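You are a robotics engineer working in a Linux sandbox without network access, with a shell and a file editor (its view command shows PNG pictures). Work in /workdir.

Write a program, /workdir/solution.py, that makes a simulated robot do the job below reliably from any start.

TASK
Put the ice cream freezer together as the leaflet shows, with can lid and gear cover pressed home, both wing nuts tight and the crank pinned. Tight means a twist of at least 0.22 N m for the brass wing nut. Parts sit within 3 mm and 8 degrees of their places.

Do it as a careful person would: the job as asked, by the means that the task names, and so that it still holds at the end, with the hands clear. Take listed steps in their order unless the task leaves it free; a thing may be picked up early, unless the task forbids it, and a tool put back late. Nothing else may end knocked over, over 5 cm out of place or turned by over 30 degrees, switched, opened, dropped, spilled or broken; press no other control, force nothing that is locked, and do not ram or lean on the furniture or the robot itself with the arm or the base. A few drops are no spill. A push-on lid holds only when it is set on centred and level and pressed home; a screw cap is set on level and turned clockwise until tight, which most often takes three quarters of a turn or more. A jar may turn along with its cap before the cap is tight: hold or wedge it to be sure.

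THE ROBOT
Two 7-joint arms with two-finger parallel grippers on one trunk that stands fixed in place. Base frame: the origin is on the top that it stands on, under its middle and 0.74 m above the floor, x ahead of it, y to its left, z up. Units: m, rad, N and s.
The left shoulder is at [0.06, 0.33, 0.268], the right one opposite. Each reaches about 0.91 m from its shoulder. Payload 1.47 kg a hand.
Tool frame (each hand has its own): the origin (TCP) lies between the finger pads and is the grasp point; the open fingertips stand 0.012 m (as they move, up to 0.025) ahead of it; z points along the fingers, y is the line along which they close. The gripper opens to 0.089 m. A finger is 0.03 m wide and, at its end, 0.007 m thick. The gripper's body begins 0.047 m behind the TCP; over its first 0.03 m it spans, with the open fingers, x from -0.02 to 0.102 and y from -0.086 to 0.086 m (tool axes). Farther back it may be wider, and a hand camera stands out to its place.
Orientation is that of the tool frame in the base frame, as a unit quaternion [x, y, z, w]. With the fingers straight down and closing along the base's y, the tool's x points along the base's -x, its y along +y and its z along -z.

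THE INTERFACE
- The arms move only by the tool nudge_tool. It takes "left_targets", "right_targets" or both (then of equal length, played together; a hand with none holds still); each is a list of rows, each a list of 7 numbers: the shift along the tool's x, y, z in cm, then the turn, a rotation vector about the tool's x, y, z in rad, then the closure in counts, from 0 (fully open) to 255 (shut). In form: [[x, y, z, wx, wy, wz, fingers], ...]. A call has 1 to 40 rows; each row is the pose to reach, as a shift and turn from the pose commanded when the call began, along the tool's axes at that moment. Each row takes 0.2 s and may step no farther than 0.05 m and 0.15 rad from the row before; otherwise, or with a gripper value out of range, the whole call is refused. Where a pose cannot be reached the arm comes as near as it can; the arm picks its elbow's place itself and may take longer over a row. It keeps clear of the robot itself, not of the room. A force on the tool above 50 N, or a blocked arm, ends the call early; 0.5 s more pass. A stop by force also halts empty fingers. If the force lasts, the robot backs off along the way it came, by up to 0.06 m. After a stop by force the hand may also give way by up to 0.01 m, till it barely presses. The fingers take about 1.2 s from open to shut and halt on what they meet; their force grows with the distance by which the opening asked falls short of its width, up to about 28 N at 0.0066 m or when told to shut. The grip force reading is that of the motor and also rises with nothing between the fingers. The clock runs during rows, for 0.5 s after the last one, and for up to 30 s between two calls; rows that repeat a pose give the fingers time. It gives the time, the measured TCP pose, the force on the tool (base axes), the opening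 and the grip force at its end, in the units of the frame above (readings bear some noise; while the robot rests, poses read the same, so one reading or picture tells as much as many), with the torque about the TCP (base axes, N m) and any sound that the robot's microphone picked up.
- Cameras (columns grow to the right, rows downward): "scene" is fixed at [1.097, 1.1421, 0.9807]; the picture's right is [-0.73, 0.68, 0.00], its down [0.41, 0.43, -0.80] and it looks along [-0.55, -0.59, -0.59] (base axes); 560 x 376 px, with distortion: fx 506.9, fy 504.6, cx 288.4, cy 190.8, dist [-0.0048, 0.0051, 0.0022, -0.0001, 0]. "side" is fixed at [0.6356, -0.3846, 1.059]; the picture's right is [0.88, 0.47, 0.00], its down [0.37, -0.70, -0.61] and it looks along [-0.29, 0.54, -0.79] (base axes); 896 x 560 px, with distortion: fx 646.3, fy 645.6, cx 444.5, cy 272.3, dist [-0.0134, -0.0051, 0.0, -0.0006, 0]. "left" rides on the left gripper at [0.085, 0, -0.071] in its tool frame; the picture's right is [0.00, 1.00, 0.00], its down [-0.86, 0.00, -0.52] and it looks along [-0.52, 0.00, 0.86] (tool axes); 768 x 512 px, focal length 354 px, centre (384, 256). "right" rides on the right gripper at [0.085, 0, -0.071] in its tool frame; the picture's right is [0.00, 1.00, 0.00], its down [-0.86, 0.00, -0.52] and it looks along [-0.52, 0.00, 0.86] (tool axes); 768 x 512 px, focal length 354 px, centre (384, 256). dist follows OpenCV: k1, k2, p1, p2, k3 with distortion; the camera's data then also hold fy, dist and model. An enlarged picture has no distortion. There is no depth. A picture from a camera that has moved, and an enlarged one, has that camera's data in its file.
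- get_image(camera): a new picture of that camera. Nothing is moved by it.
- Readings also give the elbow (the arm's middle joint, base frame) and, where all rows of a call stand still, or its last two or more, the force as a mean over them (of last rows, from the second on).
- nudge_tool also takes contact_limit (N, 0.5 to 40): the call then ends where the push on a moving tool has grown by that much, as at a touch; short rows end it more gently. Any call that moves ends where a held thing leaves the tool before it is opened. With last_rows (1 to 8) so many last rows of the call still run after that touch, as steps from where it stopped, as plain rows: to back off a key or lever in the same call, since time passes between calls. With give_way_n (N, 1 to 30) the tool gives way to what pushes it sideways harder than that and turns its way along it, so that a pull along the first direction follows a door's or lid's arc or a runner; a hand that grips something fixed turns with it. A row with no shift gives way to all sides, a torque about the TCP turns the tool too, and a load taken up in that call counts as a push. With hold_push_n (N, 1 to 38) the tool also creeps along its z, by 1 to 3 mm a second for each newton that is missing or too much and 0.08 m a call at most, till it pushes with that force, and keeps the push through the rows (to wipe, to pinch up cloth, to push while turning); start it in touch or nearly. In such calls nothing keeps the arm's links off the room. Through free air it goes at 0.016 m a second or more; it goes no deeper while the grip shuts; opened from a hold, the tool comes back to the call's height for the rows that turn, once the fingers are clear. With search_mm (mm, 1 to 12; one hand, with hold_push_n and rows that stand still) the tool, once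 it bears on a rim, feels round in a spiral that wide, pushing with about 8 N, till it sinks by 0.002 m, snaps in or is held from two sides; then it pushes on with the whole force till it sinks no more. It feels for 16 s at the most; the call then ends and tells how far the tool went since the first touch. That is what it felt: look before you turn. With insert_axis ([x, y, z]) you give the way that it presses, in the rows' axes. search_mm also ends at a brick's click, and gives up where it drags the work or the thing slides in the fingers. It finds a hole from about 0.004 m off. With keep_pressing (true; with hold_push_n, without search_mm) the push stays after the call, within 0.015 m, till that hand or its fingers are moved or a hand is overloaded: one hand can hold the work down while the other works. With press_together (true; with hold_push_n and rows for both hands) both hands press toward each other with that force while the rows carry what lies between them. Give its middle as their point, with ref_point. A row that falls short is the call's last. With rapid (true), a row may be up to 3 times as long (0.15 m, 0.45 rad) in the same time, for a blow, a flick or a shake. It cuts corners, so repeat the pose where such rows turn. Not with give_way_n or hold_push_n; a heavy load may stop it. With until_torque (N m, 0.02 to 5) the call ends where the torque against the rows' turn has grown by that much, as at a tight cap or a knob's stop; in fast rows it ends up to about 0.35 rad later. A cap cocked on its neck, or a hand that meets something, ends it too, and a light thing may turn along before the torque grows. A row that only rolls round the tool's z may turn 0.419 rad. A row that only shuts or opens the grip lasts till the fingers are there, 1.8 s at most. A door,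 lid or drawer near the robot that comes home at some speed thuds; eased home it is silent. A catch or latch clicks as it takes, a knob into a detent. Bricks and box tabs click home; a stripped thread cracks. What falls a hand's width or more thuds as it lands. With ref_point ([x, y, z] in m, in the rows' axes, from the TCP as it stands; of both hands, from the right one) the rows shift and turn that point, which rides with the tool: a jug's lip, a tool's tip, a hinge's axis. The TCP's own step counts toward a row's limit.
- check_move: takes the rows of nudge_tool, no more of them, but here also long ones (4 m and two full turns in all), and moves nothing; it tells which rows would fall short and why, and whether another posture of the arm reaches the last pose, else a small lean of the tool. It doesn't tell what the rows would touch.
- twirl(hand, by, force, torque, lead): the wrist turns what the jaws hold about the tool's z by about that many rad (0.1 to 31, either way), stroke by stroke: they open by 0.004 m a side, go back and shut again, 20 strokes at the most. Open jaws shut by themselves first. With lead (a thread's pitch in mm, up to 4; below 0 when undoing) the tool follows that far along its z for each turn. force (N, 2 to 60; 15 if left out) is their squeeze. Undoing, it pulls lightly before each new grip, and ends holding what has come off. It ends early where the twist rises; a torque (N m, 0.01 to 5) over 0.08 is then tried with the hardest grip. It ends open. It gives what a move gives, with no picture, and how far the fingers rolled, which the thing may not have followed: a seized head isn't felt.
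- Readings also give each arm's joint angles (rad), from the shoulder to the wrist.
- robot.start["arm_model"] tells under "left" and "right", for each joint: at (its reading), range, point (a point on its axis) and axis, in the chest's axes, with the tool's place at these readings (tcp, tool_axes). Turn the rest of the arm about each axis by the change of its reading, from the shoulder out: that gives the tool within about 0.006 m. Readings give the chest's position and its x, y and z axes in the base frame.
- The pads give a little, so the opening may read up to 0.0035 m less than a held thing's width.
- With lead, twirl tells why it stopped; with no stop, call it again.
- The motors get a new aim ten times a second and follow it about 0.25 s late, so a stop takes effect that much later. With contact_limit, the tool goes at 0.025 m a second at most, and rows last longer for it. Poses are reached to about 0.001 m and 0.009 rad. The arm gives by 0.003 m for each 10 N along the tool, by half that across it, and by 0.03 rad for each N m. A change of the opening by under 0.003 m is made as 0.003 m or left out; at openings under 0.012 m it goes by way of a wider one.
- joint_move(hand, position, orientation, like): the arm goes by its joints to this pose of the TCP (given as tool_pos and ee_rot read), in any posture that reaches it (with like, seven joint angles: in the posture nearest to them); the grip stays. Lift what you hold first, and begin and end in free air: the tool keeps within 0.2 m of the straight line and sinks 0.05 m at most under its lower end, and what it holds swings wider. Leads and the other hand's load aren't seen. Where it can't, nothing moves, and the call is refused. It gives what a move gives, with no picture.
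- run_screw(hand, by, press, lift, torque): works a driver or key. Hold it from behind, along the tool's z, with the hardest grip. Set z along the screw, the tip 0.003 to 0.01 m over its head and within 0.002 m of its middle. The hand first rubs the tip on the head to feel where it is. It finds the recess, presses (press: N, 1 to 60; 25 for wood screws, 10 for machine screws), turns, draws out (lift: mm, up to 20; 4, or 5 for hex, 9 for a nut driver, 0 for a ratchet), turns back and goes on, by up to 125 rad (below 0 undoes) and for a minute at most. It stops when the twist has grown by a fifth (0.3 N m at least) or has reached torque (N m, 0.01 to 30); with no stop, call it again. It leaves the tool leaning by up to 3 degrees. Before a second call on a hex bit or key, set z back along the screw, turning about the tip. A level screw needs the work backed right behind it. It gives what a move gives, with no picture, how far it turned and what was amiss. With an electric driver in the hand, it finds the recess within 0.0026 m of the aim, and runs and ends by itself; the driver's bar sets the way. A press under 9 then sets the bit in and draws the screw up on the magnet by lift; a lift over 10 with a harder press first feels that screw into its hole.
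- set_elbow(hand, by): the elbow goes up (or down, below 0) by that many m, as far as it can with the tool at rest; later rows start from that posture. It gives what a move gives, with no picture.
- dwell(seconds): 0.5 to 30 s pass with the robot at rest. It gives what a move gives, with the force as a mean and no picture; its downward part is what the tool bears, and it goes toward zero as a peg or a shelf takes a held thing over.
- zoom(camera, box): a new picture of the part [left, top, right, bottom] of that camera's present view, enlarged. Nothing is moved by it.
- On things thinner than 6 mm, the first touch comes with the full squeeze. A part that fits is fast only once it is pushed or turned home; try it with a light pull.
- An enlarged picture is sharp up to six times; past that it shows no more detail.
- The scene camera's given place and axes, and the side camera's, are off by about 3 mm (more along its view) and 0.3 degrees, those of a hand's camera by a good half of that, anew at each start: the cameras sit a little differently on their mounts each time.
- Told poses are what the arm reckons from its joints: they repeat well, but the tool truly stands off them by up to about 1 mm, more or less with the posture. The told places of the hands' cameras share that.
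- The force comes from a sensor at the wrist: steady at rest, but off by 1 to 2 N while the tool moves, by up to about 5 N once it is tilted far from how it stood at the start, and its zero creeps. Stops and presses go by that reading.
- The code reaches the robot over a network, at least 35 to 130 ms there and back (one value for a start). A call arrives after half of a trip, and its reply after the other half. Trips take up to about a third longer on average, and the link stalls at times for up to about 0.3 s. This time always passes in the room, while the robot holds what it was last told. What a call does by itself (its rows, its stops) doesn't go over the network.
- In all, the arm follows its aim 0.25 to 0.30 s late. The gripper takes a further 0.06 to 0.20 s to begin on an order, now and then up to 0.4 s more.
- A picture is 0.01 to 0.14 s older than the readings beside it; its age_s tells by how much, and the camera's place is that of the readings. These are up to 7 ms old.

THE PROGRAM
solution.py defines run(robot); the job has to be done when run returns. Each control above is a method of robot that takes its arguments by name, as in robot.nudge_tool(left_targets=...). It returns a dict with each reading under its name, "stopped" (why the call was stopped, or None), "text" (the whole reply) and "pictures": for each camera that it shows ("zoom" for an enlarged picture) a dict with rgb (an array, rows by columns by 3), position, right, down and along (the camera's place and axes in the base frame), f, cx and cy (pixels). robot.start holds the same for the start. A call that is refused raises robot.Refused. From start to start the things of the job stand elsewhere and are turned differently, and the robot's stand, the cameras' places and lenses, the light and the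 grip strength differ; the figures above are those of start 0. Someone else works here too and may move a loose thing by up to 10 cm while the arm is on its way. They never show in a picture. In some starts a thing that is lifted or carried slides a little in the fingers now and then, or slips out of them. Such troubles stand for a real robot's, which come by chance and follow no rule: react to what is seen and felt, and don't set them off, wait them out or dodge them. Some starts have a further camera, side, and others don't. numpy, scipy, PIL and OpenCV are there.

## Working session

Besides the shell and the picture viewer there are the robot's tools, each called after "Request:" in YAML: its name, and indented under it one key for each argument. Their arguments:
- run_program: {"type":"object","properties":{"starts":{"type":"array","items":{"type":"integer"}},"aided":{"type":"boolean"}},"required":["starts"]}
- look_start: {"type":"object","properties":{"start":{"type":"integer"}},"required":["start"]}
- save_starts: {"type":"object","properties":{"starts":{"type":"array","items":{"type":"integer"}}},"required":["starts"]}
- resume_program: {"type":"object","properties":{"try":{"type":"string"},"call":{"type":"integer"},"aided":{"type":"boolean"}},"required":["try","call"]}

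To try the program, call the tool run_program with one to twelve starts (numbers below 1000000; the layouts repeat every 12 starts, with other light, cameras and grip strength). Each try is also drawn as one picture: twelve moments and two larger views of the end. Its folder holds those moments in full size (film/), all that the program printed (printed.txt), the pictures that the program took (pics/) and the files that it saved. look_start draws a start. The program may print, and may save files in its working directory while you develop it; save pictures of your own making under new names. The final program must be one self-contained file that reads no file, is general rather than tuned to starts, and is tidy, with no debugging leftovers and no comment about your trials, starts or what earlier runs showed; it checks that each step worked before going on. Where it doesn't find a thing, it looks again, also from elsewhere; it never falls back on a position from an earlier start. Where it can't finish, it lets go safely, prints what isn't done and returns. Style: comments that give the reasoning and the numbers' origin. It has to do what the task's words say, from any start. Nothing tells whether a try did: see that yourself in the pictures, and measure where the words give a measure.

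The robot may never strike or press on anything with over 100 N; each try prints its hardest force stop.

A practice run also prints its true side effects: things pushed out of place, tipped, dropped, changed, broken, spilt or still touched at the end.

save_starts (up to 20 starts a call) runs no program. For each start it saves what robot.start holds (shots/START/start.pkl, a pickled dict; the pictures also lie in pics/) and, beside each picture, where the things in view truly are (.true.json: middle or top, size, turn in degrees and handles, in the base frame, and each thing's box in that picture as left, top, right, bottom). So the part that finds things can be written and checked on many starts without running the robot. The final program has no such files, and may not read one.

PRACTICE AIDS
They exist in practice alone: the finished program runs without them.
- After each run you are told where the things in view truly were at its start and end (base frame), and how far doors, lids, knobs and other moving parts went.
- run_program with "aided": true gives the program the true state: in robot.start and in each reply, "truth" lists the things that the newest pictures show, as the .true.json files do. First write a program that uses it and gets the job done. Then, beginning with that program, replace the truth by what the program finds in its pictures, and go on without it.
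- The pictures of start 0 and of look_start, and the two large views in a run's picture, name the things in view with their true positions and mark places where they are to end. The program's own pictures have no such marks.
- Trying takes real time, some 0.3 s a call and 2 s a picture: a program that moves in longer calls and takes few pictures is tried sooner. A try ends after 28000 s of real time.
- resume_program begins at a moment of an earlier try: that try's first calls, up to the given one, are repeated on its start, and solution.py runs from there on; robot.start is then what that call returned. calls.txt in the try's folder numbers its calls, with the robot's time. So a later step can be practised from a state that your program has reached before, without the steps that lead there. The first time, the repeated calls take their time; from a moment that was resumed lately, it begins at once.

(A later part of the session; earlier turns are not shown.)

View /workdir/runs/036_start61/film.png

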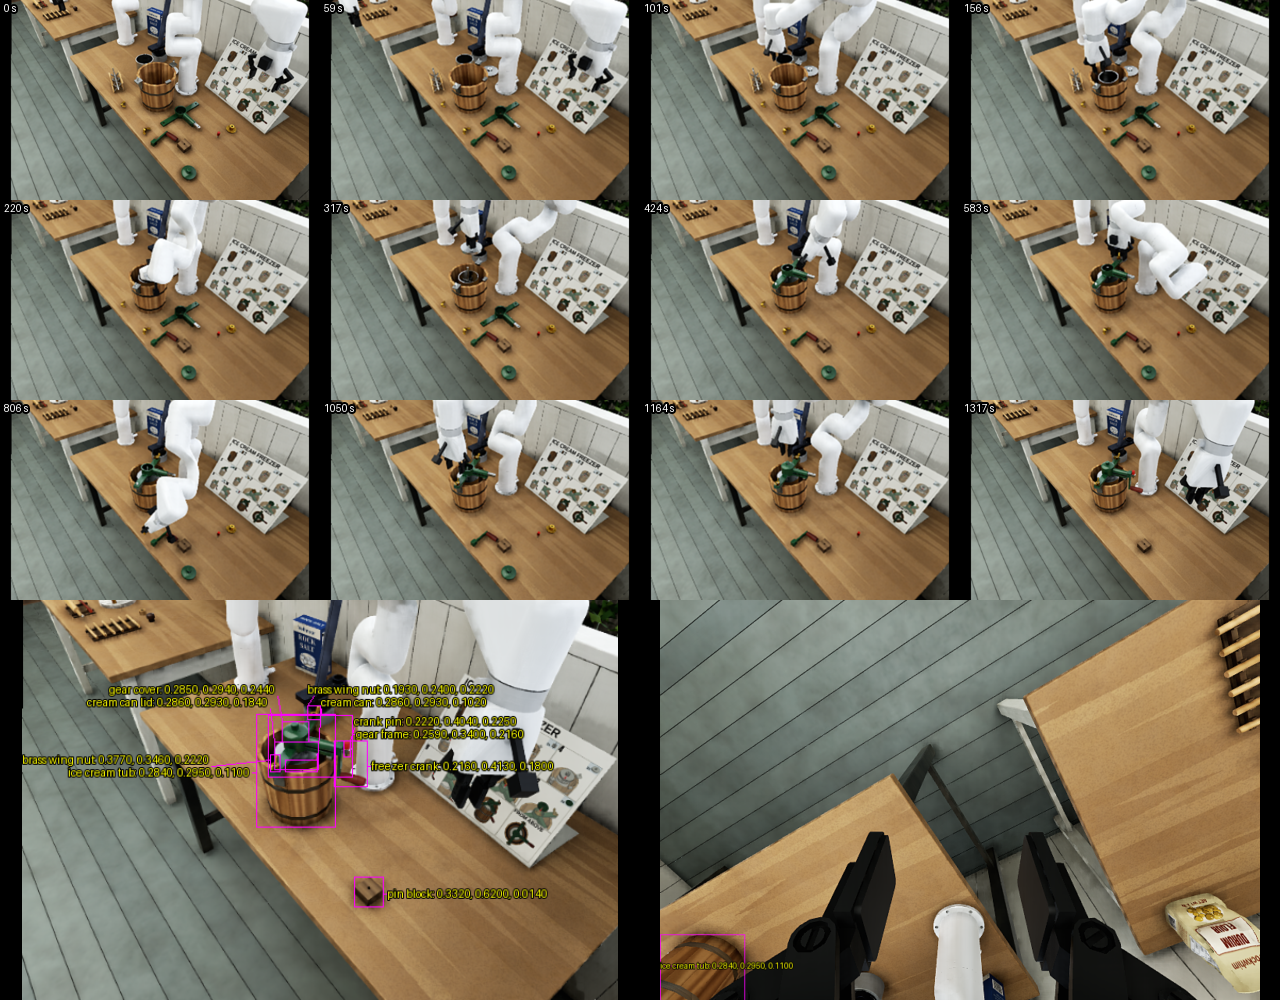

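```bash
cd /workdir; ls; wc -l src/*.py; ls runs | tail -15
```

```text
__pycache__
build.py
dev
go.sh
last.sh
lg.sh
pics
res.sh
runs
shots
solution.py
src
start0
sum.sh
   200 src/a_geom.py
    52 src/b_shapes.py
   209 src/c_vision.py
   184 src/c_wsearch.py
   298 src/d_arm.py
   185 src/e_hand.py
   191 src/f_parts.py
   185 src/g_plan.py
   361 src/h_job.py
   236 src/i_work.py
   251 src/j_fit.py
  2352 total
034_start54
034_start55
034_start56
034_start57
035_start54
036_start58
036_start59
036_start60
036_start61
036_start62
036_start63
036_start64
036_start65
036_start66
036_start69
```

```bash
cd /workdir; cat src/h_job.py
```

```text
# ---------------------------------------------------------------------------
# The job
# ---------------------------------------------------------------------------

# Points on the table and camera places from which each hand sees its half of the reachable table.
LOOKOUTS = {'right': [((.33, -.1), (.4, -.17, .55)), ((.15, .1), (.24, .05, .55)), ((.38, .2), (.45, .15, .58))],
            'left': [((.45, .42), (.45, .42, .52)), ((.22, .62), (.28, .64, .5))]}


class Job:
    def __init__(self, robot):
        self.robot, self.state = robot, robot.start
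        self.moved = False                  # whether the last call moved an arm
        self.snaps = 0                      # how many push fits were heard to go home
        self.places = {}                    # the poses of the things
        self.lost = {}                      # the last poses of things that have to be looked for
        self.assembly = ['tub']             # the tub and what is fitted to it
        self.failures = []                  # arms with the tool poses at which something went wrong
        self.ahead = None                   # the level direction away from the wall
        self.wall = [(EX, -.14)]            # until it is known, nothing low goes far behind the feet
        self.table = None
        self.arms = self.left, self.right = Arm(self, 'left'), Arm(self, 'right')
        self.left.other, self.right.other = self.right, self.left

    def call(self, name, **arguments):
        try:
            reply = getattr(self.robot, name)(**arguments)
        except self.robot.Refused as refusal:
            raise Trouble(f'the robot refuses a call: {refusal}') from None
        if 'left_tool_pos' in reply:
            self.state = reply
        self.moved = name in ('joint_move', 'nudge_tool')
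        self.snaps += any(row.startswith('heard') and 'snap' in row for row in reply['text'].splitlines())
        return reply

    # -- what is known of the scene ----------------------------------------

    def note(self, name, T):
        """Note a thing's pose. What is fitted together moves along, level."""
        if name in self.assembly and name in self.places:
            before = self.places[name]
            step = np.r_[T[:3, 3] - before[:3, 3], rotvec(T @ inv(before)) * EZ]
            for other in self.assembly:
                self.places[other] = displaced(self.places[other], step, before[:3, 3])
        # A round part that has fallen over is reckoned with its x side up, as its grips are.
        if PARTS[name].twins is ROUND and abs(T[2, 2]) < .9:
            T = T @ turn(EZ * math.atan2(T[2, 1], T[2, 0]))
        self.places[name] = T

    def take_stock(self):
        """Work out from the things' places where there is table, and where the wall may be."""
        if self.ahead is None:              # the tub is set out square to the table
            self.ahead = unit(self.places['tub'][:3, 0] * (1, 1, 0))
        feet = [arm.chain.foot for arm in self.arms]
        self.table = Delaunay(np.array([T[:3, 3] for T in self.places.values()] + feet)[:, :2])
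        # The wall is behind both the leaflet's stand and the arms' feet.
        backs = [self.ahead @ foot - .07 for foot in feet]
        if 'leaflet' in self.places:
            backs.append((apply(self.places['leaflet'], [(-.193, y, 0) for y in (-.21, .21)]) @ self.ahead).min())
        self.wall = [(self.ahead, min(backs))]

    def openness(self, name, points):
        """How good points on the table are for a part to wait at: clear of things and in easy reach (-9: not at all)."""
        things = np.concatenate([apply(T, SHAPES[other].cloud()[0][::5]) for other, T in self.places.items()
                                 if other != name] + [TRUNK[:5, :3]]) * (1, 1, 0)
        free = cKDTree(things).query(points)[0] - SHAPES[name].radius
        reach = np.min([norm(points - arm.chain.foot) for arm in self.arms], 0)
        merit = np.minimum(free, .1) - .5 * np.clip(np.abs(reach - .38) - .08, 0, 1)
        return np.where((free > .02) & (reach > .2) & (self.table.find_simplex(points[:, :2]) >= 0), merit, -9)

    def spots(self, name, near, count=5):
        """The best open spots near a point."""
        grid = np.mgrid[-.2:.9:.02, -.6:.9:.02, 0:1].reshape(3, -1).T
        merit = self.openness(name, grid) - .12 * norm(grid - near)
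        spots = []
        while len(spots) < count and merit.max() > -9:
            spots.append(grid[merit.argmax()])
            merit[norm(grid - spots[-1]) < .12] = -9
        return spots

    def off_seat(self, name, T):
        """How far a part at T is before its seat along its way in, how far beside that way, and how far askew."""
        part = PARTS[name]
        T, middle = inv(self.places[part.base]) @ T, SHAPES[name].middle
        off, way = apply(T, middle) - apply(part.seats[0], middle), unit(part.way_in)
        askew = norm(rotvec(T)) if len(part.seats) == 1 else math.acos(np.clip(T[2, 2], -1, 1))
        return off @ way, norm(np.cross(off, way)), askew

    def seated(self, name):
        """Whether a part sits in its place. Fully in, it has a mm of play; the rest is for the measure's errors."""
        short, beside, askew = self.off_seat(name, self.places[name])
        return abs(short) < .0025 and beside < .0035 and askew < 6 * DEG

    def way_out(self, name, T):
        """The shift that frees a part at T: up from the table, or back out of its seat."""
        part = PARTS[name]
        if part.base in self.places:
            short, beside, _ = self.off_seat(name, T)
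            if beside < .02 and -.01 < short < norm(part.way_in):
                return self.places[part.base][:3, :3] @ (part.way_in - short * unit(part.way_in))
        return .04 * EZ

    def choose_rests(self, swing=0.0):
        """Waiting postures: upper arm upright, hand high on the arm's own side.

        The shoulders bulge on one side. The left one's bulge points off the tub; swing turns them further.
        """
        for arm in self.arms:
            mirror = arm.chain.mirror
            out = heading(self.ahead) - mirror * 60 * DEG if arm is self.left else -30 * DEG
            shoulder = heading(self.places['tub'][:3, 3] - arm.chain.foot) - 10 * DEG if arm is self.left else out
            for angle in (shoulder, shoulder + swing):
                rest = np.array([mirror * angle, -.15, mirror * (out - angle), 1.6, 0, 1.5, 0])
                if angle == shoulder or (abs(rest[2]) < 2.9 and arm.room().arm_gap(rest[None])[0] > .005):
                    arm.rest = rest

    def park(self, arm):
        if np.abs(arm.joints - arm.rest).max() > .15:
            arm.travel(arm.rest)

    # -- finding things ----------------------------------------------------

    def fixed_views(self):
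        """Enlarged quarters of the fixed cameras' pictures; unlike the whole ones they are undistorted."""
        views = []
        for camera in sorted(set(self.robot.start['pictures']) - {'left', 'right'}):
            height, width = self.robot.start['pictures'][camera]['rgb'].shape[:2]
            for u, v in ((0, 0), (.45, 0), (0, .45), (.45, .45)):
                window = [int(x) for x in (u * width, v * height, (u + .55) * width, (v + .55) * height)]
                view = View(self.call('zoom', camera=camera, box=window)['pictures']['zoom'])
                # From over a metre away, 3 mm and 0.3 degrees put things some 8 mm off.
                view.robot, view.trust = np.r_[TRUNK, self.left.body(), self.right.body()], .2
                views.append(view)
        return views

    def face(self, arm, point, eye):
        """Bring the hand's camera to eye, looking at point; returns whether the arm can get there."""
        along = unit(np.subtract(point, eye))
        camera = move(*eye) @ turn(np.cross(-EZ, along) / np.sinc(math.acos(-along[2]) / math.pi)) @ turn(EX * math.pi)
        room = arm.room() if arm.held else arm.room().holding(OPEN)
        tools = [camera @ roll @ inv(arm.mount) for roll in turns(8)]
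        found = [room.postures([tool], arm.joints) for tool in tools if room.hand_gap([tool])[0] > .03]
        for _, posture, _ in sorted(filter(None, found), key=FIRST)[:2]:
            if arm.room().route(arm.joints, posture):
                arm.travel(posture)
                if not arm.held and arm.width < OPEN - .003:
                    arm.jaws(OPEN)
                return True
        return False

    def look_round(self, arm):
        return [arm.picture() for point, eye in LOOKOUTS[arm.side] if self.face(arm, (*point, 0), eye)]

    def candidates(self, name, views, low=(-.2, -.6), high=(.9, .9), level=0.0, doubt=1.0):
        """Where the views show a thing that rests at the height level, the likeliest pose first.

        With a doubt under 1, finds pass that only a closer look can settle.
        """
        shape, part = SHAPES[name], PARTS[name]
        own = (self.assembly if name in self.assembly else [name]) + [arm.held for arm in self.arms]
        things = [(SHAPES[other], T) for other, T in self.places.items() if other not in own]
        taken = [apply(T, other.middle) for other, T in things if other.radius < .07] + [9 * EZ]
        rests = [move(z=self.places[name][2, 3])] if name in self.assembly[1:] else part.rests
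        shift, rated, unmasked = max(shape.radius / 22, .004), [], views
        views, spread = [view.among(things) for view in views], (shift, shift, .001, .01, .01, .08)
        if level:                           # what has fallen onto the tub lies on rims and brackets of several heights
            rests, spread = perches(name, level), (shift, shift, .007, .12, .12, .08)
        # The leaflet stands between the tub and the white wall, from which only its print tells it.
        front, check = (self.places.get('tub'), printed) if name == 'leaflet' else (None, painted)
        for score, T in search(shape, rests, part.twins, unmasked if level else views, low, high, front):
            if score > doubt * LEAST[name] and norm(apply(T, shape.middle) - taken).min() > .02:
                some = clearest(shape, T, views, 3)
                T, quality = fit(shape, T, some, spread, count=120)
                paint = max(check(shape, T, some), check(shape, T, views))      # glare may bleach the nearest
                if some and quality.mean() > .25 and (paint > .45 * doubt or name == 'block'):
                    rated.append((score / 2 + quality.mean() + paint, T))
        poses = [T for _, T in sorted(rated, key=FIRST, reverse=True)]
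        if name == 'tub':                   # only its pad tells its two ways round apart
            poses = [max((T @ twin for twin in turns(2)), key=lambda T: painted(Shape(('steel', PAD)), T, views)) for T in poses]
        return poses

    def detect(self, name, views, *area, **options):
        """Search the views for a thing and note its place; returns whether it was found."""
        for T in self.candidates(name, views, *area, **options):
            self.note(name, T)
            return True
        return False

    def survey(self):
        """Find the things, and draw the tub away from the left arm before that arm stirs."""
        for arm in self.arms:
            arm.calibrate()
        views = self.fixed_views() + [arm.picture() for arm in self.arms] + self.look_round(self.right)
        for name in LEAST:
            self.detect(name, views)
        if 'tub' not in self.places:
            self.find('tub')
        self.take_stock()
        views = [view.among([(SHAPES['tub'], self.places['tub'])]) for view in views]
        self.make_room()
        self.choose_rests()
        self.park(self.right)
        views += self.look_round(self.left)
        # With all views the search is made afresh; a first find stays only if its place is left over.
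        first, self.places = self.places, {'tub': self.places['tub']}
        for name in list(LEAST)[1:]:
            self.detect(name, views)
        for name, T in first.items():
            if name not in self.places and all(norm(T[:3, 3] - U[:3, 3]) > .025 for U in self.places.values()):
                self.places[name] = T
        self.lost = {name: None for name in ORDER if name not in self.places}
        self.take_stock()

    def find(self, name):
        """Look for a thing in its seat if it was over that, round its last place, then all over the table."""
        last = self.lost.get(name)
        near = last is not None and (self.find_in_seat(name, last) or self.find_near(name, last))
        if not near and not self.find_anywhere(name):
            raise Impasse(f'the {name} is not to be seen')
        self.lost.pop(name, None)

    def by_distance(self, point):
        return sorted(self.arms, key=lambda arm: norm(arm.pose[:3, 3] - point))

    def over_tub(self, T):
        """Whether something at T is where it may touch the tub's top or fall onto it."""
        return T[2, 3] > .02 and norm(T[:2, 3] - self.places['tub'][:2, 3]) < .2

    def find_in_seat(self, name, last):
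        part = PARTS[name]
        if name in self.assembly:
            return self.examine(name, [last])
        if part.base not in self.assembly or not self.over_tub(last):
            return False
        seats = part.seats[:max(len(part.seats) // len(part.twins), 1)]
        return self.examine(name, [self.places[part.base] @ move(*unit(part.way_in) * short) @ T
                                   for T in seats for short in (0, min(part.entry, .008))])

    def find_near(self, name, last):
        """Look from more and more sides; what is moved by a hand or falls mostly stays within 0.2 m."""
        middle, views = apply(last, SHAPES[name].middle) * (1, 1, 0), []
        levels = [0, RIM] if name not in self.assembly and self.over_tub(last) else [0]
        height = .36 + (RIM if name in self.assembly else SHAPES[name].middle[2] + levels[-1] / 2)
        for arm in self.by_distance(middle):
            self.park(arm.other)
            for side in (0, -EX, -EY, EX, EY):
                if self.face(arm, middle, middle + .13 * side + height * EZ):
                    views.append(arm.picture())
                    for level in levels if len(views) > 1 else ():
                        found = self.candidates(name, views[-3:], middle - .2, middle + .2, level)
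                        if found and self.examine(name, found[:1]):
                            return True
        return False

    def find_anywhere(self, name):
        views = self.fixed_views()
        for arm in self.arms:
            self.park(arm.other)
            views += self.look_round(arm)
        tried = []
        for T in self.candidates(name, views, doubt=.7):
            if len(tried) < 4 and all(norm(T[:3, 3] - U[:3, 3]) > SHAPES[name].radius for U in tried):
                if self.examine(name, [T]):
                    return True
                tried.append(T)
        return False

    def close_views(self, name, T):
        """An arm and its two close views of a thing at T, from different sides."""
        shape = SHAPES[name]
        middle = apply(T, shape.middle)
        open_side = heading(middle - self.places.get('tub', T)[:3, 3])
        for arm in self.by_distance(middle):
            self.park(arm.other)
            views = []
            for side in (30, -30, 90, -90, 150, -150):
                eye = middle + (.17 + 1.2 * shape.radius) * unit(.45 * turn(EZ * (open_side + side * DEG))[:3, 0] + EZ)
                if len(views) < 2 and self.face(arm, middle, eye):
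                    views.append(self.snap(arm, apply(T, shape.corners), .025))
            if views:
                break
        return arm, views

    def examine(self, name, guesses):
        """Look closely whether a thing lies as one of the guesses has it, and note how; returns whether it does."""
        arm, views = self.close_views(name, guesses[0])
        if views and name not in self.assembly and abs(lowest(name, guesses[0])) < .003:
            middle = apply(guesses[0], SHAPES[name].middle)
            guesses = guesses + self.candidates(name, [view for view, _ in views], middle - .025, middle + .025)[:1]
        T, quality = max((self.refine(arm, name, T, views, .003) for T in guesses), key=lambda found: found[1])
        if quality > max(proof(name), .4):
            self.note(name, T)
        return quality > max(proof(name), .4)

    # -- making room -------------------------------------------------------

    def make_room(self):
        """Slide the tub by its rim to where both studs can be worked on."""
        arm, goal = self.right, self.tub_move()
        for _ in range(3):
            now = self.places['tub']
            if np.allclose(now, goal):
                return
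            planner = Planner(self, 'tub')
            both = [(planner.take(arm, grip, now), planner.take(arm, grip, goal)) for grip in planner.part.grips]
            visit = best(a._replace(cost=a.cost + b.cost) for a, b in both if a and b)
            if visit is None:
                return
            try:
                self.fetch('tub', visit)
                arm.glide(goal @ inv(arm.hold), step=.004, spin=.03, contact_limit=25)
                self.release(arm, visit.grip.spare)
                self.locate(arm, 'tub', .005)
                return
            except Trouble as trouble:
                self.recover(trouble)
                if 'tub' in self.lost:
                    self.find('tub')
                if norm(self.places['tub'][:3, 3] - now[:3, 3]) > .05:      # then it was not the robot's doing
                    goal = self.tub_move()

    def tub_move(self):
        """Where the tub should stand so that the shoulders and a turning hand clear its studs.

        The shoulder's bulge sweeps 0.135 m round the foot at a wing nut's height, and the wings
        add 0.024 m. The move stays within the 0.05 m and 30 degrees that count as in place.
        """
        tub, feet = self.places['tub'], np.array([arm.chain.foot for arm in self.arms])
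        others = {name: apply(T, SHAPES[name].cloud()[0]) for name, T in self.places.items() if name != 'tub'}
        points = np.concatenate([*others.values(), [9 * EX]])
        # The tub's wall widens by 1 in 15 from a radius of 0.083 m.
        walls = .083 + points[:, 2] / 15
        handles = np.array([apply(T, PARTS[name].grips[0].pose[:3, 3] if name == 'dasher' else SHAPES[name].middle)
                            for name, T in self.places.items() if name in ORDER] + [9 * EX])

        def rate(step, spin):
            T = move(*step) @ tub @ turn(EZ * spin)
            gaps = [(norm((points - tub[:3, 3] - share * step)[:, :2]) - walls).min() for share in (0, .5, 1)]
            ends = apply(T, [(-.106, 0, 0), (.106, 0, 0), (0, .14, 0)])
            tight = np.clip((.168, .168, .19) - norm(ends[:, None] - feet).min(1), 0, 1).sum()
            crowded = np.clip(.17 - norm((handles - T[:3, 3])[:, :2]), 0, 1)
            effort = .05 * norm(step) + .01 * abs(spin) + .008 * bool(norm(step) or spin)
            return tight + 6 * crowded @ crowded + effort + (min(gaps) < min(.008, gaps[0])), T

        rated = [rate(size * T[:3, 0], spin * DEG) for size in (0, .015, .03, .042) for T in turns(18 if size else 1)
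                 for spin in (0, -12, 12, -24, 24)]
        goals = [T for cost, T in sorted(rated, key=FIRST)[:30] if cost < 1]
        return next((T for T in goals if self.nuts_in_reach(T)), goals[0])

    def nuts_in_reach(self, tub):
        """Whether a hand could turn each of the nuts, were the tub at that pose."""
        trial = copy.copy(self)
        trial.places = {name: T for name, T in self.places.items() if name not in ORDER}
        trial.places.update(tub=tub, frame=tub @ PARTS['frame'].seats[0])
        trial.arms = trial.left, trial.right = copy.copy(self.left), copy.copy(self.right)
        for arm, other in zip(trial.arms, trial.arms[::-1]):
            arm.job, arm.other = trial, other
        trial.choose_rests()
        return all(any(Planner(trial, name).seat(arm, PARTS[name].grips[0]) for arm in trial.arms) for name in NUTS)
```

```bash
cd /workdir; cat src/i_work.py
```

```text
    # -- measuring ---------------------------------------------------------

    def measure(self, arm, name, guess, views, spread, **options):
        """Fit a standing thing's shape to views (each with the tool's pose); returns its pose and the fit's quality."""
        T, quality = fit(SHAPES[name], guess, [view.among(arm.things(tool, name)) for view, tool in views], spread, **options)
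        return T, quality.max(initial=0)

    def snap(self, arm, points, rim=.006):
        """A view for measuring, with the tool's pose. After a move the arm settles by another half mm."""
        if self.moved:
            self.call('dwell', seconds=.5)
        return arm.picture(points, rim), arm.pose

    def refine(self, arm, name, guess, views, shift):
        """Measure a thing that may be off by shift; returns its pose and the fit's quality."""
        if abs(lowest(name, guess)) < .003:
            guess = resting(name, guess)[0]
        spin = 1e-4 if PARTS[name].twins is ROUND and guess[2, 2] > .9 else .06
        T, quality = self.measure(arm, name, guess, views, (shift, shift, .0007, .01, .01, spin))
        if quality < .6 and name not in self.assembly:      # it may have rocked over, or lean on something
            tilted, better = self.measure(arm, name, guess, views, (shift, shift, .003, .17, .17, 2 * spin))
            if better > quality + .12:
                return tilted, better
        return T, quality

    def locate(self, arm, name, shift=.003):
        """Measure a standing thing from where the hand is."""
        view = self.snap(arm, apply(self.places[name], SHAPES[name].corners), .003 + 3 * shift)
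        T, quality = self.refine(arm, name, self.places[name], [view], shift)
        if quality < proof(name):
            raise Lost(name)
        self.note(name, T)

    def inspect(self, arm):
        """Measure how the held part sits between the fingers; returns whether it could be made out."""
        name, shape, tool, pads = arm.held, SHAPES[arm.held], arm.pose, .01 * EZ
        # It can swing about the pads, and slide between them along its weight or against a push.
        y = tool[:3, 1]
        across = unit(np.cross(y, EZ + .01 * tool[:3, 2]))
        axes = np.c_[across, y, np.cross(across, y)]

        def rate(hold, view, slide, swing, doubt):
            spread = max(slide / 4, .0006), .0005, slide, .02, swing, .02
            T, quality = fit(shape, tool @ hold, [view.among(arm.things(tool, name))], spread,
                             axes=axes, pivot=apply(inv(hold), pads))
            return quality[0] - doubt, inv(tool) @ T

        # Most often it has hardly stirred; a slide or a swing has to earn belief by a better fit.
        view = arm.picture(apply(tool @ arm.hold, shape.corners))
        rated = [rate(arm.hold, view, .0006, .015, 0), rate(arm.hold, view, .004, .08, .06)]
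        if max(rated, key=FIRST)[0] < .42:
            view = arm.picture()
            for swung in sorted(np.arange(-1.6, 1.61, .16), key=abs):
                rated.append(rate(displaced(arm.hold, np.r_[0, 0, 0, swung * EY], pads), view, .004, .08, .1))
                if rated[-1][0] > .45:
                    break
            rated.append(rate(max(rated, key=FIRST)[1], view, .003, .05, .08))
        quality, hold = max(rated, key=FIRST)
        if quality > .25:
            arm.hold = hold
        return quality > .25

    def check_hold(self, arm):
        """Look at the held part, and give up the plan for it if it has swung or cannot be made out."""
        before = arm.hold
        if not self.inspect(arm) and arm.grip.final:
            arm.grip = replace(arm.grip, final=False)
            raise Trouble(f'the {arm.held} cannot be made out in the hand')
        if norm(rotvec(inv(before) @ arm.hold)) > 10 * DEG:
            raise Trouble(f'the {arm.held} has swung in the fingers')

    def vantages(self, arm, name, marks):
        """Two poses near the tool's from which the camera sees the marks well, and from different sides."""
        start, room = arm.aim, arm.room()
        points = np.concatenate(marks)
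        options = []
        for tilt in (0, -.5, .5):           # a hand that leans far has to be righted for the look
            if tilt and max(option[0] for option in options) > .15:
                break
            for shift in np.mgrid[-2:3, -2:3, 0:2].reshape(3, -1).T * .04:
                tool = move(*shift) @ start @ turn(EY * tilt)
                view = arm.view(tool)
                seen = view.sees(points, arm.things(tool, None))
                rays = points - view.eye
                options.append((np.mean(seen * np.minimum(.13 / norm(rays), 1)) - .3 * norm(shift), unit(rays), tool))
        chosen = []
        for _ in range(2):
            def merit(option):
                apart = norm(np.cross(option[1], chosen[0][1])).mean() if chosen else 1
                return option[0] * min(apart, .5)
            for option in sorted(options, key=merit, reverse=True)[:25]:
                way = [chosen[0][2] if chosen else start, option[2], start]
                if (room.hand_gap(line(way, .015, .1)).min() > min(.008, room.hand_gap([start])[0] - .002)
                        and room.postures([start] + way, arm.joints, arm.joints)):
                    chosen.append(option)
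                    break
            if not chosen:
                return [start]
        return [option[2] for option in chosen]

    def sight(self, arm, name, marks, more=()):
        """Measure a fitted thing round its marks with this arm, so that the arm's own errors cancel."""
        start = arm.aim
        groups = [apply(self.places[name], mark) for mark in marks] + list(more)
        views = []
        for tool in self.vantages(arm, name, groups):
            arm.glide(tool)
            views += [self.snap(arm, group) for group in groups if arm.view(tool).sees(group, arm.things(tool, None)).mean() > .2]
        arm.glide(start)
        spin = 1e-4 if PARTS[name].twins is ROUND else .02
        for shift in (.002, .006):
            T, quality = self.measure(arm, name, self.places[name], views, (shift, shift, .001, .003, .003, spin),
                                      pivot=np.concatenate(marks).mean(0))
            if quality > proof(name) or not views:   # out of this hand's view, it is taken as it was last seen
                self.note(name, T)
                return views
        raise Lost(name)

    # -- handling ----------------------------------------------------------

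    def close_in(self, name, visit):
        """Bring the open hand round a thing as the visit plans it, with two looks on the way."""
        arm, grip = visit.arm, visit.grip
        relative = inv(unrolled(name, self.places[name])) @ visit.tool
        arm.jaws(grip.width + grip.spare)
        arm.travel(visit.posture)
        self.locate(arm, name, .005)
        tool, room = unrolled(name, self.places[name]) @ relative, arm.room([name])
        if (norm(np.cross(tool[:3, 1], visit.tool[:3, 1])) > .2 or room.hand_gap([tool], -.002)[0] < 0
                or not room.postures([arm.pose, tool], arm.joints, arm.joints)):
            raise Trouble(f'the {name} lies otherwise than was thought')
        arm.glide(tool @ move(z=-.035))
        self.locate(arm, name)
        tool = unrolled(name, self.places[name]) @ relative
        # The fingertips keep 1 mm off the table, but a nut's lower wing may end 4 mm over it and needs their all.
        height = Room.height(hand_balls(grip.width), tool)
        tool = move(z=-height if lying_nut(name, self.places[name]) else max(.001 - height, 0)) @ tool
        arm.glide(tool, step=.004, contact_limit=6)
        if norm(arm.pose[:3, 3] - tool[:3, 3]) > .003:
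            raise Trouble(f'the fingers meet something beside the {name}')

    def fetch(self, name, visit):
        """Take a thing in the visit's grip."""
        arm, grip = visit.arm, visit.grip
        self.failures.append((arm, visit.tool))             # until it has worked
        self.close_in(name, visit)
        # Asking for 9 mm less gives the full squeeze, and fingers that miss do not ride up on the thing.
        arm.jaws(grip.width - .009 if grip.width > .025 else 0)
        if not -.0045 < arm.width - grip.width < .003:
            arm.jaws(grip.width + grip.spare)
            raise Trouble(f'the fingers miss the {name}')
        arm.closure = counts(0)
        arm.held, arm.hold, arm.grip, arm.source = name, inv(arm.pose) @ self.places[name], grip, self.places[name]
        self.failures.pop()

    def dislodge(self, name):
        """Draw a part that no hand can take as it lies along the table into the open; returns whether it could."""
        way = Planner(self, name).drag()
        if way:
            _, visit, shift = way
            arm = visit.arm
            self.park(arm.other)
            self.failures.append((arm, visit.tool))
            self.close_in(name, visit)
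            start = arm.pose
            arm.jaws(0)
            arm.glide(move(*shift + .002 * EZ) @ arm.aim, step=.005, contact_limit=12)
            self.places[name] = arm.pose @ inv(start) @ self.places[name]
            arm.jaws(visit.grip.width + visit.grip.spare)
            arm.glide(arm.aim @ move(z=-BACK), step=.01)
        return bool(way)

    def lift(self, arm):
        arm.glide(move(*self.way_out(arm.held, arm.source)) @ arm.aim, step=.01)
        self.inspect(arm)
        if arm.held == 'dasher' and arm.grip.final:
            self.upend(arm)

    def upend(self, arm):
        """Stand the dasher on end over the place where it lay, so that it hangs from the fingers on its way."""
        T, room = arm.aim @ arm.hold, arm.room()
        toward, floor = -unit(T[:3, 2] * (1, 1, 0)), lowest('dasher', T)
        for shift in (.09, 0, .18):         # from the hand staying over its place to the foot doing so
            way = [displaced(T, np.r_[shift * (1 - math.cos(angle)) * toward, angle * np.cross(EZ, toward)], arm.aim[:3, 3])
                   for angle in np.linspace(0, math.acos(T[2, 2]), 13)]
            tools = [move(z=floor - lowest('dasher', U)) @ U @ inv(arm.hold) for U in way]
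            if room.hand_gap(tools).min() > .008 and room.postures(tools, arm.joints, arm.joints):
                arm.glide(*tools[1:], spin=.08)
                return

    def release(self, arm, spare):
        """Open the fingers by spare and draw them back."""
        self.places[arm.held], arm.held = arm.pose @ arm.hold, None
        arm.jaws(arm.grip.width + spare)
        arm.glide(arm.aim @ move(z=-.02), step=.005)
        arm.glide(arm.aim @ move(z=.02 - BACK))

    def as_held(self, arm):
        return Grip(inv(arm.hold), arm.grip.width, arm.grip.spare, arm.grip.final, 0)

    def lay(self, arm, stop=None):
        """Set the held part down on the table, at the pose stop if it can be done as it is held."""
        name, grip = arm.held, self.as_held(arm)
        planner = Planner(self, name)
        if stop is None or not planner.lay(arm, grip, stop):
            stop = planner.put_by(arm, grip)
        visit = planner.lay(arm, grip, stop)
        goal = visit.tool @ arm.hold
        self.failures.append((arm, visit.tool))             # until it has worked
        arm.travel(visit.posture)
        self.failures.pop()
        self.check_hold(arm)
        tool = goal @ inv(arm.hold)
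        if not arm.glide(move(z=.006) @ tool, step=.005, contact_limit=8)['stopped']:
            arm.glide(move(z=-.003) @ tool, step=.001, contact_limit=3)
        self.release(arm, grip.spare)
        self.places[name] = stop
        self.locate(arm, name)

    def recover(self, trouble):
        """After a trouble, mark what is lost, and draw the hands back from whatever they are near."""
        print(f'{trouble}; trying again')
        if isinstance(trouble, Lost):
            if trouble.name not in self.assembly:
                self.lost[trouble.name] = self.places.pop(trouble.name)
            if trouble.name in self.assembly or self.over_tub(self.lost[trouble.name]):
                top = 'frame' if 'frame' in self.assembly else 'tub'        # the frame hides much of the tub
                self.lost = {top: self.places[top], **self.lost}
        for arm in self.arms:
            back = [arm.pose, arm.pose @ move(z=-.05)]
            room = arm.room()
            if arm.held and room.hand_gap(back[:1])[0] < .008:
                arm.glide(move(*self.way_out(arm.held, arm.pose @ arm.hold)) @ arm.pose, step=.004, contact_limit=15)
            elif not arm.held and room.hand_gap(back[:1])[0] < .04 and room.hand_gap(back[1:])[0] > 0:
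                arm.glide(back[1], step=.01, contact_limit=15)
```

```bash
cd /workdir; cat src/j_fit.py
```

```text
    # -- fitting -----------------------------------------------------------

    def line_up(self, arm, visit):
        """Bring the held part before its seat and measure both.

        Returns the seat, the way out of it and how far the dasher's shaft leans off that way.
        """
        part = PARTS[arm.held]
        relative = inv(self.places[part.base]) @ visit.tool @ inv(visit.grip.pose)
        arm.travel(visit.posture)
        self.check_hold(arm)
        views = self.sight(arm, part.base, part.marks, [apply(self.places['dasher'], SHAFT_END)] if part.threaded else [])
        base, lean = self.places[part.base], np.zeros(3)
        seat = base @ relative
        if part.threaded:
            self.places['dasher'], _ = self.measure(arm, 'dasher', self.places['dasher'], views,
                                                    (.0007, .0007, .0005, .012, .012, .02), pivot=0 * EZ)
            lean = (apply(self.places['dasher'], SHAFT_END.mean(0)) - seat[:3, 3]) * (1, 1, 0)
        return seat, base[:3, :3] @ unit(part.way_in), lean

    def insert(self, arm, seat, way, lean):
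        """Move the held part into its seat until it touches; returns how far it is short of it."""
        part = PARTS[arm.held]
        entry = part.entry

        def tool(short):
            # Once the shaft is 5 mm in the hole, the part draws it to the middle.
            return move(*way * short + lean * np.interp(entry - short, (.005, .012), (1, 0))) @ seat @ inv(arm.hold)

        def left():
            return way @ ((arm.pose @ arm.hold)[:3, 3] - seat[:3, 3])

        stopped = arm.glide(tool(entry + .012), step=.005, spin=.06, contact_limit=10)['stopped']
        self.check_hold(arm)
        if stopped:
            return left()
        arm.glide(tool(entry + .004), step=.003, spin=.02)
        shorts = [entry + .004]
        while shorts[-1] > -.006:           # slowly wherever it may touch
            shorts.append(shorts[-1] - (.004 if .022 < shorts[-1] < entry - .018 else .0012))

        rows, felt = [tool(short) for short in shorts], False
        for _ in range(12):
            before = left()
            arm.play(rows, contact_limit=5)
            stuck = left() > before - .0003
            if stuck and not felt and left() > part.slack:      # it may be further in than it seems
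                self.check_hold(arm)
            if left() < part.slack or (stuck and felt):
                break
            if stuck:                       # it stands on a rim, so the hand feels round for the hole
                felt = True
                arm.play([arm.aim] * 3, hold_push_n=7, search_mm=3, insert_axis=(-way @ arm.aim[:3, :3]).tolist())
            # A chamfer has pushed the hand aside; going on from there follows it.
            rows = line([arm.aim, move(*-way * (left() + .004)) @ arm.aim], .0012, 1)
        return left()

    def press(self, arm, snaps):
        """Press a lid or cover home; returns whether it holds. Push fits take up to 35 N."""
        arm.play([arm.aim] * 15, hold_push_n=38)
        if self.snaps == snaps:             # the arm gives 0.3 mm a newton, so this adds some 7 N
            arm.play([arm.aim @ move(z=.002 * k / 4) for k in (1, 2, 3, 4, 4, 4)])
        arm.glide(arm.aim @ move(z=-.001))
        if self.snaps > snaps:
            return True
        # Unheard, it is tried with a pull that is less than the 5 N that may undo it.
        down = arm.pose
        arm.glide(down, step=.002)
        arm.glide(move(z=.004) @ down, step=.0005, contact_limit=3.5)
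        holds = arm.force[2] < -3
        arm.glide(down, step=.001)
        return holds

    def stroke(self, arm, axis, sweep, step):
        """Turn the gripped nut clockwise by sweep about the upright through axis; returns whether it gets tight."""
        start, zero, done, easing = arm.aim, arm.read('ft_torque')[2], 0.0, 0

        def turned(T, angle):
            return displaced(T, np.r_[0, 0, 0, -angle * EZ], axis)

        # Rows may turn 0.419 rad if they only roll round the tool's z, and else 0.15 rad.
        step = step if start[2, 2] < -.9999 else min(step, .13)
        while done < sweep - .05:
            before = arm.aim
            if easing:
                # On its seat the twist grows by some 1.2 N m a rad. Small steps keep the tub from turning along.
                twist = arm.play([turned(before, .035)] * 3)[f'{arm.side}_ft_torque'][2] - zero
                if twist > TIGHT:
                    return True
                easing -= twist < .1
            else:
                angles = np.linspace(done, sweep, int((sweep - done) / step) + 2)[1:]
                if not arm.play([turned(before, a - done) for a in angles], hold_push_n=3, until_torque=.1)['stopped']:
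                    return False
                easing = 8
            done += max((heading(before[:3, 0]) - heading(arm.aim[:3, 0]) + 1) % (2 * math.pi) - 1, .02)
        return False

    def screw(self, arm, name):
        """Turn a nut down its stud until it is tight, by half turns that begin as the hand stands now."""
        shape, grip = SHAPES[name], PARTS[name].grips[0]
        posture, yaw, offset = arm.joints, heading(arm.aim[:3, 0]), np.zeros(3)
        gripped = bool(arm.held)
        if gripped:
            self.places[name], arm.held = arm.pose @ arm.hold, None
        for _ in range(24):                 # it has 8 mm to go, at 0.7 mm a stroke
            nut, skip = self.places[name], 0.0
            axis = nut[:3, 3] + offset
            if not gripped:
                # The fingers close between the wings if these are within 25 degrees of straight.
                skip = (yaw - heading(nut[:3, 0]) + .42) % math.pi - .42
                skip = skip if skip > .42 else 0.0
                tool, goal = move(*axis) @ turn(EZ * yaw) @ grip.pose, posture
                for angle in np.linspace(0, skip, 8):
                    goal = arm.chain.solve(tool @ turn(EZ * angle), goal[None], 8)[0][0]
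                arm.swing(arm.joints, goal)
                arm.jaws(0)
            before, short = arm.pose, self.off_seat(name, nut)[0]
            tight = self.stroke(arm, axis, math.pi - skip, .35 if short > .0025 else .12)
            if tight and short > .004:      # crossed on the thread: half a turn back frees it
                arm.glide(*(between(arm.aim, before, share) for share in (.5, 1)))
                tight = False
            pull = arm.force
            self.places[name] = displaced(nut, np.r_[0, 0, -.0005, rotvec(arm.pose @ inv(before)) * EZ], nut[:3, 3])
            arm.jaws(WINGS_CLEAR)
            # A sideways pull at the stroke's end tells that the true axis lies that way, by some 0.1 mm a newton.
            offset, gripped = np.clip(offset + (pull - arm.force) * (1, 1, 0) * .0001, -.0015, .0015), False
            view = self.snap(arm, apply(self.places[name], shape.corners))
            for lag in (0, .45, -.45, .9):  # under a hard twist the hub slips in the fingers until the wings meet them
                nut, quality = self.measure(arm, name, self.places[name] @ turn(EZ * lag), [view],
                                            (.0005, .0005, .0012, .005, .005, .25))
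                if quality > .4:
                    break
            else:
                raise Lost(name)
            self.places[name] = nut
            if tight:
                arm.glide(arm.aim @ move(z=-BACK))
                return
        raise Trouble(f'the {name} does not get tight')

    def rejoin(self, name):
        """Go on with a nut that is on its stud."""
        grip, planner = PARTS[name].grips[0], Planner(self, name)
        visit = best(planner.seat(arm, grip) for arm in self.arms)
        if visit is None:
            raise Trouble(f'no hand can reach the {name}')
        arm = visit.arm
        self.park(arm.other)
        arm.jaws(WINGS_CLEAR)
        arm.travel(visit.posture)
        self.locate(arm, name)
        arm.glide(move(*self.places[name][:3, 3]) @ turn(EZ * heading(visit.tool[:3, 0])) @ grip.pose, step=.004, contact_limit=6)
        self.screw(arm, name)

    def mount(self, arm):
        """Fit the held part and let go of it; returns False if it has to be taken anew for that."""
        name, part = arm.held, PARTS[arm.held]
        for _ in range(3):
            visit = arm.grip.final and Planner(self, name).seat(arm, self.as_held(arm))
            if not visit:
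                return False
            self.failures.append((arm, visit.tool))         # until it has worked
            seat, way, lean = self.line_up(arm, visit)
            snaps = self.snaps
            short = self.insert(arm, seat, way, lean)
            if short < part.slack and (name not in PRESSED or self.press(arm, snaps)):
                self.failures.pop()
                if name in NUTS:
                    self.screw(arm, name)
                else:
                    self.release(arm, .006)
                return True
            print(f'the {name} does not go home; trying again')
            arm.glide(move(*way * (norm(part.way_in) - short)) @ arm.aim, step=.004)
        return False

    def plan(self, name):
        """How to take a part and where to, if need be with the waiting arm's shoulder turned out of the way."""
        for swing in (0, -70, 90):
            self.choose_rests(swing * DEG)
            way = Planner(self, name).plan()
            if way:
                return way[1:]
        self.choose_rests()
        moved = self.dislodge(name)
        self.lost[name] = self.places.pop(name)             # either way it takes a fresh look
        raise (Trouble if moved else Impasse)(f'no hand can take the {name} to its place as it lies')

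    def advance(self, name):
        """Bring a part on by one hop; returns whether it is fitted now."""
        for other in [other for other in self.lost if other == name or other in self.assembly]:
            self.find(other)
        arm, stop = next((arm for arm in self.arms if arm.held), None), None
        if arm is None:
            short, beside, askew = self.off_seat(name, self.places[name])
            if name in NUTS and short < PARTS[name].slack and beside < .003 and askew < 8 * DEG:
                self.rejoin(name)
                return self.seated(name)
            if name not in PRESSED and self.seated(name):
                return True
            take, stop = self.plan(name)
            arm = take.arm
            self.park(arm.other)
            self.fetch(name, take)
            self.lift(arm)
        self.park(arm.other)
        if stop is not None or not self.mount(arm):
            self.lay(arm, stop)
            return False
        self.locate(arm, name)
        if not self.seated(name):           # one picture tells depth poorly, so two more come before it is taken off again
            for thing in (PARTS[name].base, name):
                self.examine(thing, [self.places[thing]])
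        return self.seated(name)

    def install(self, name):
        patience = 24
        while patience > 0:
            patience -= 1
            try:
                if self.advance(name):
                    self.assembly.append(name)
                    return
            except Trouble as trouble:
                patience -= 8 * isinstance(trouble, Impasse)    # so that it is met three times at most
                self.recover(trouble)
        raise Trouble(f'the {name} cannot be fitted')

    def stand_clear(self):
        """Put down what is in a hand, and bring both arms to rest."""
        for arm in self.arms:
            try:
                if arm.held:
                    self.lay(arm)
                self.park(arm)
            except Trouble as trouble:
                print(trouble)


def run(robot):
    job = Job(robot)
    try:
        job.survey()
        for name in ORDER:
            job.install(name)
        print('the freezer is put together')
    except Trouble as trouble:
        print(f'{trouble}; not fitted:', ', '.join(name for name in ORDER if name not in job.assembly))
    job.stand_clear()
```

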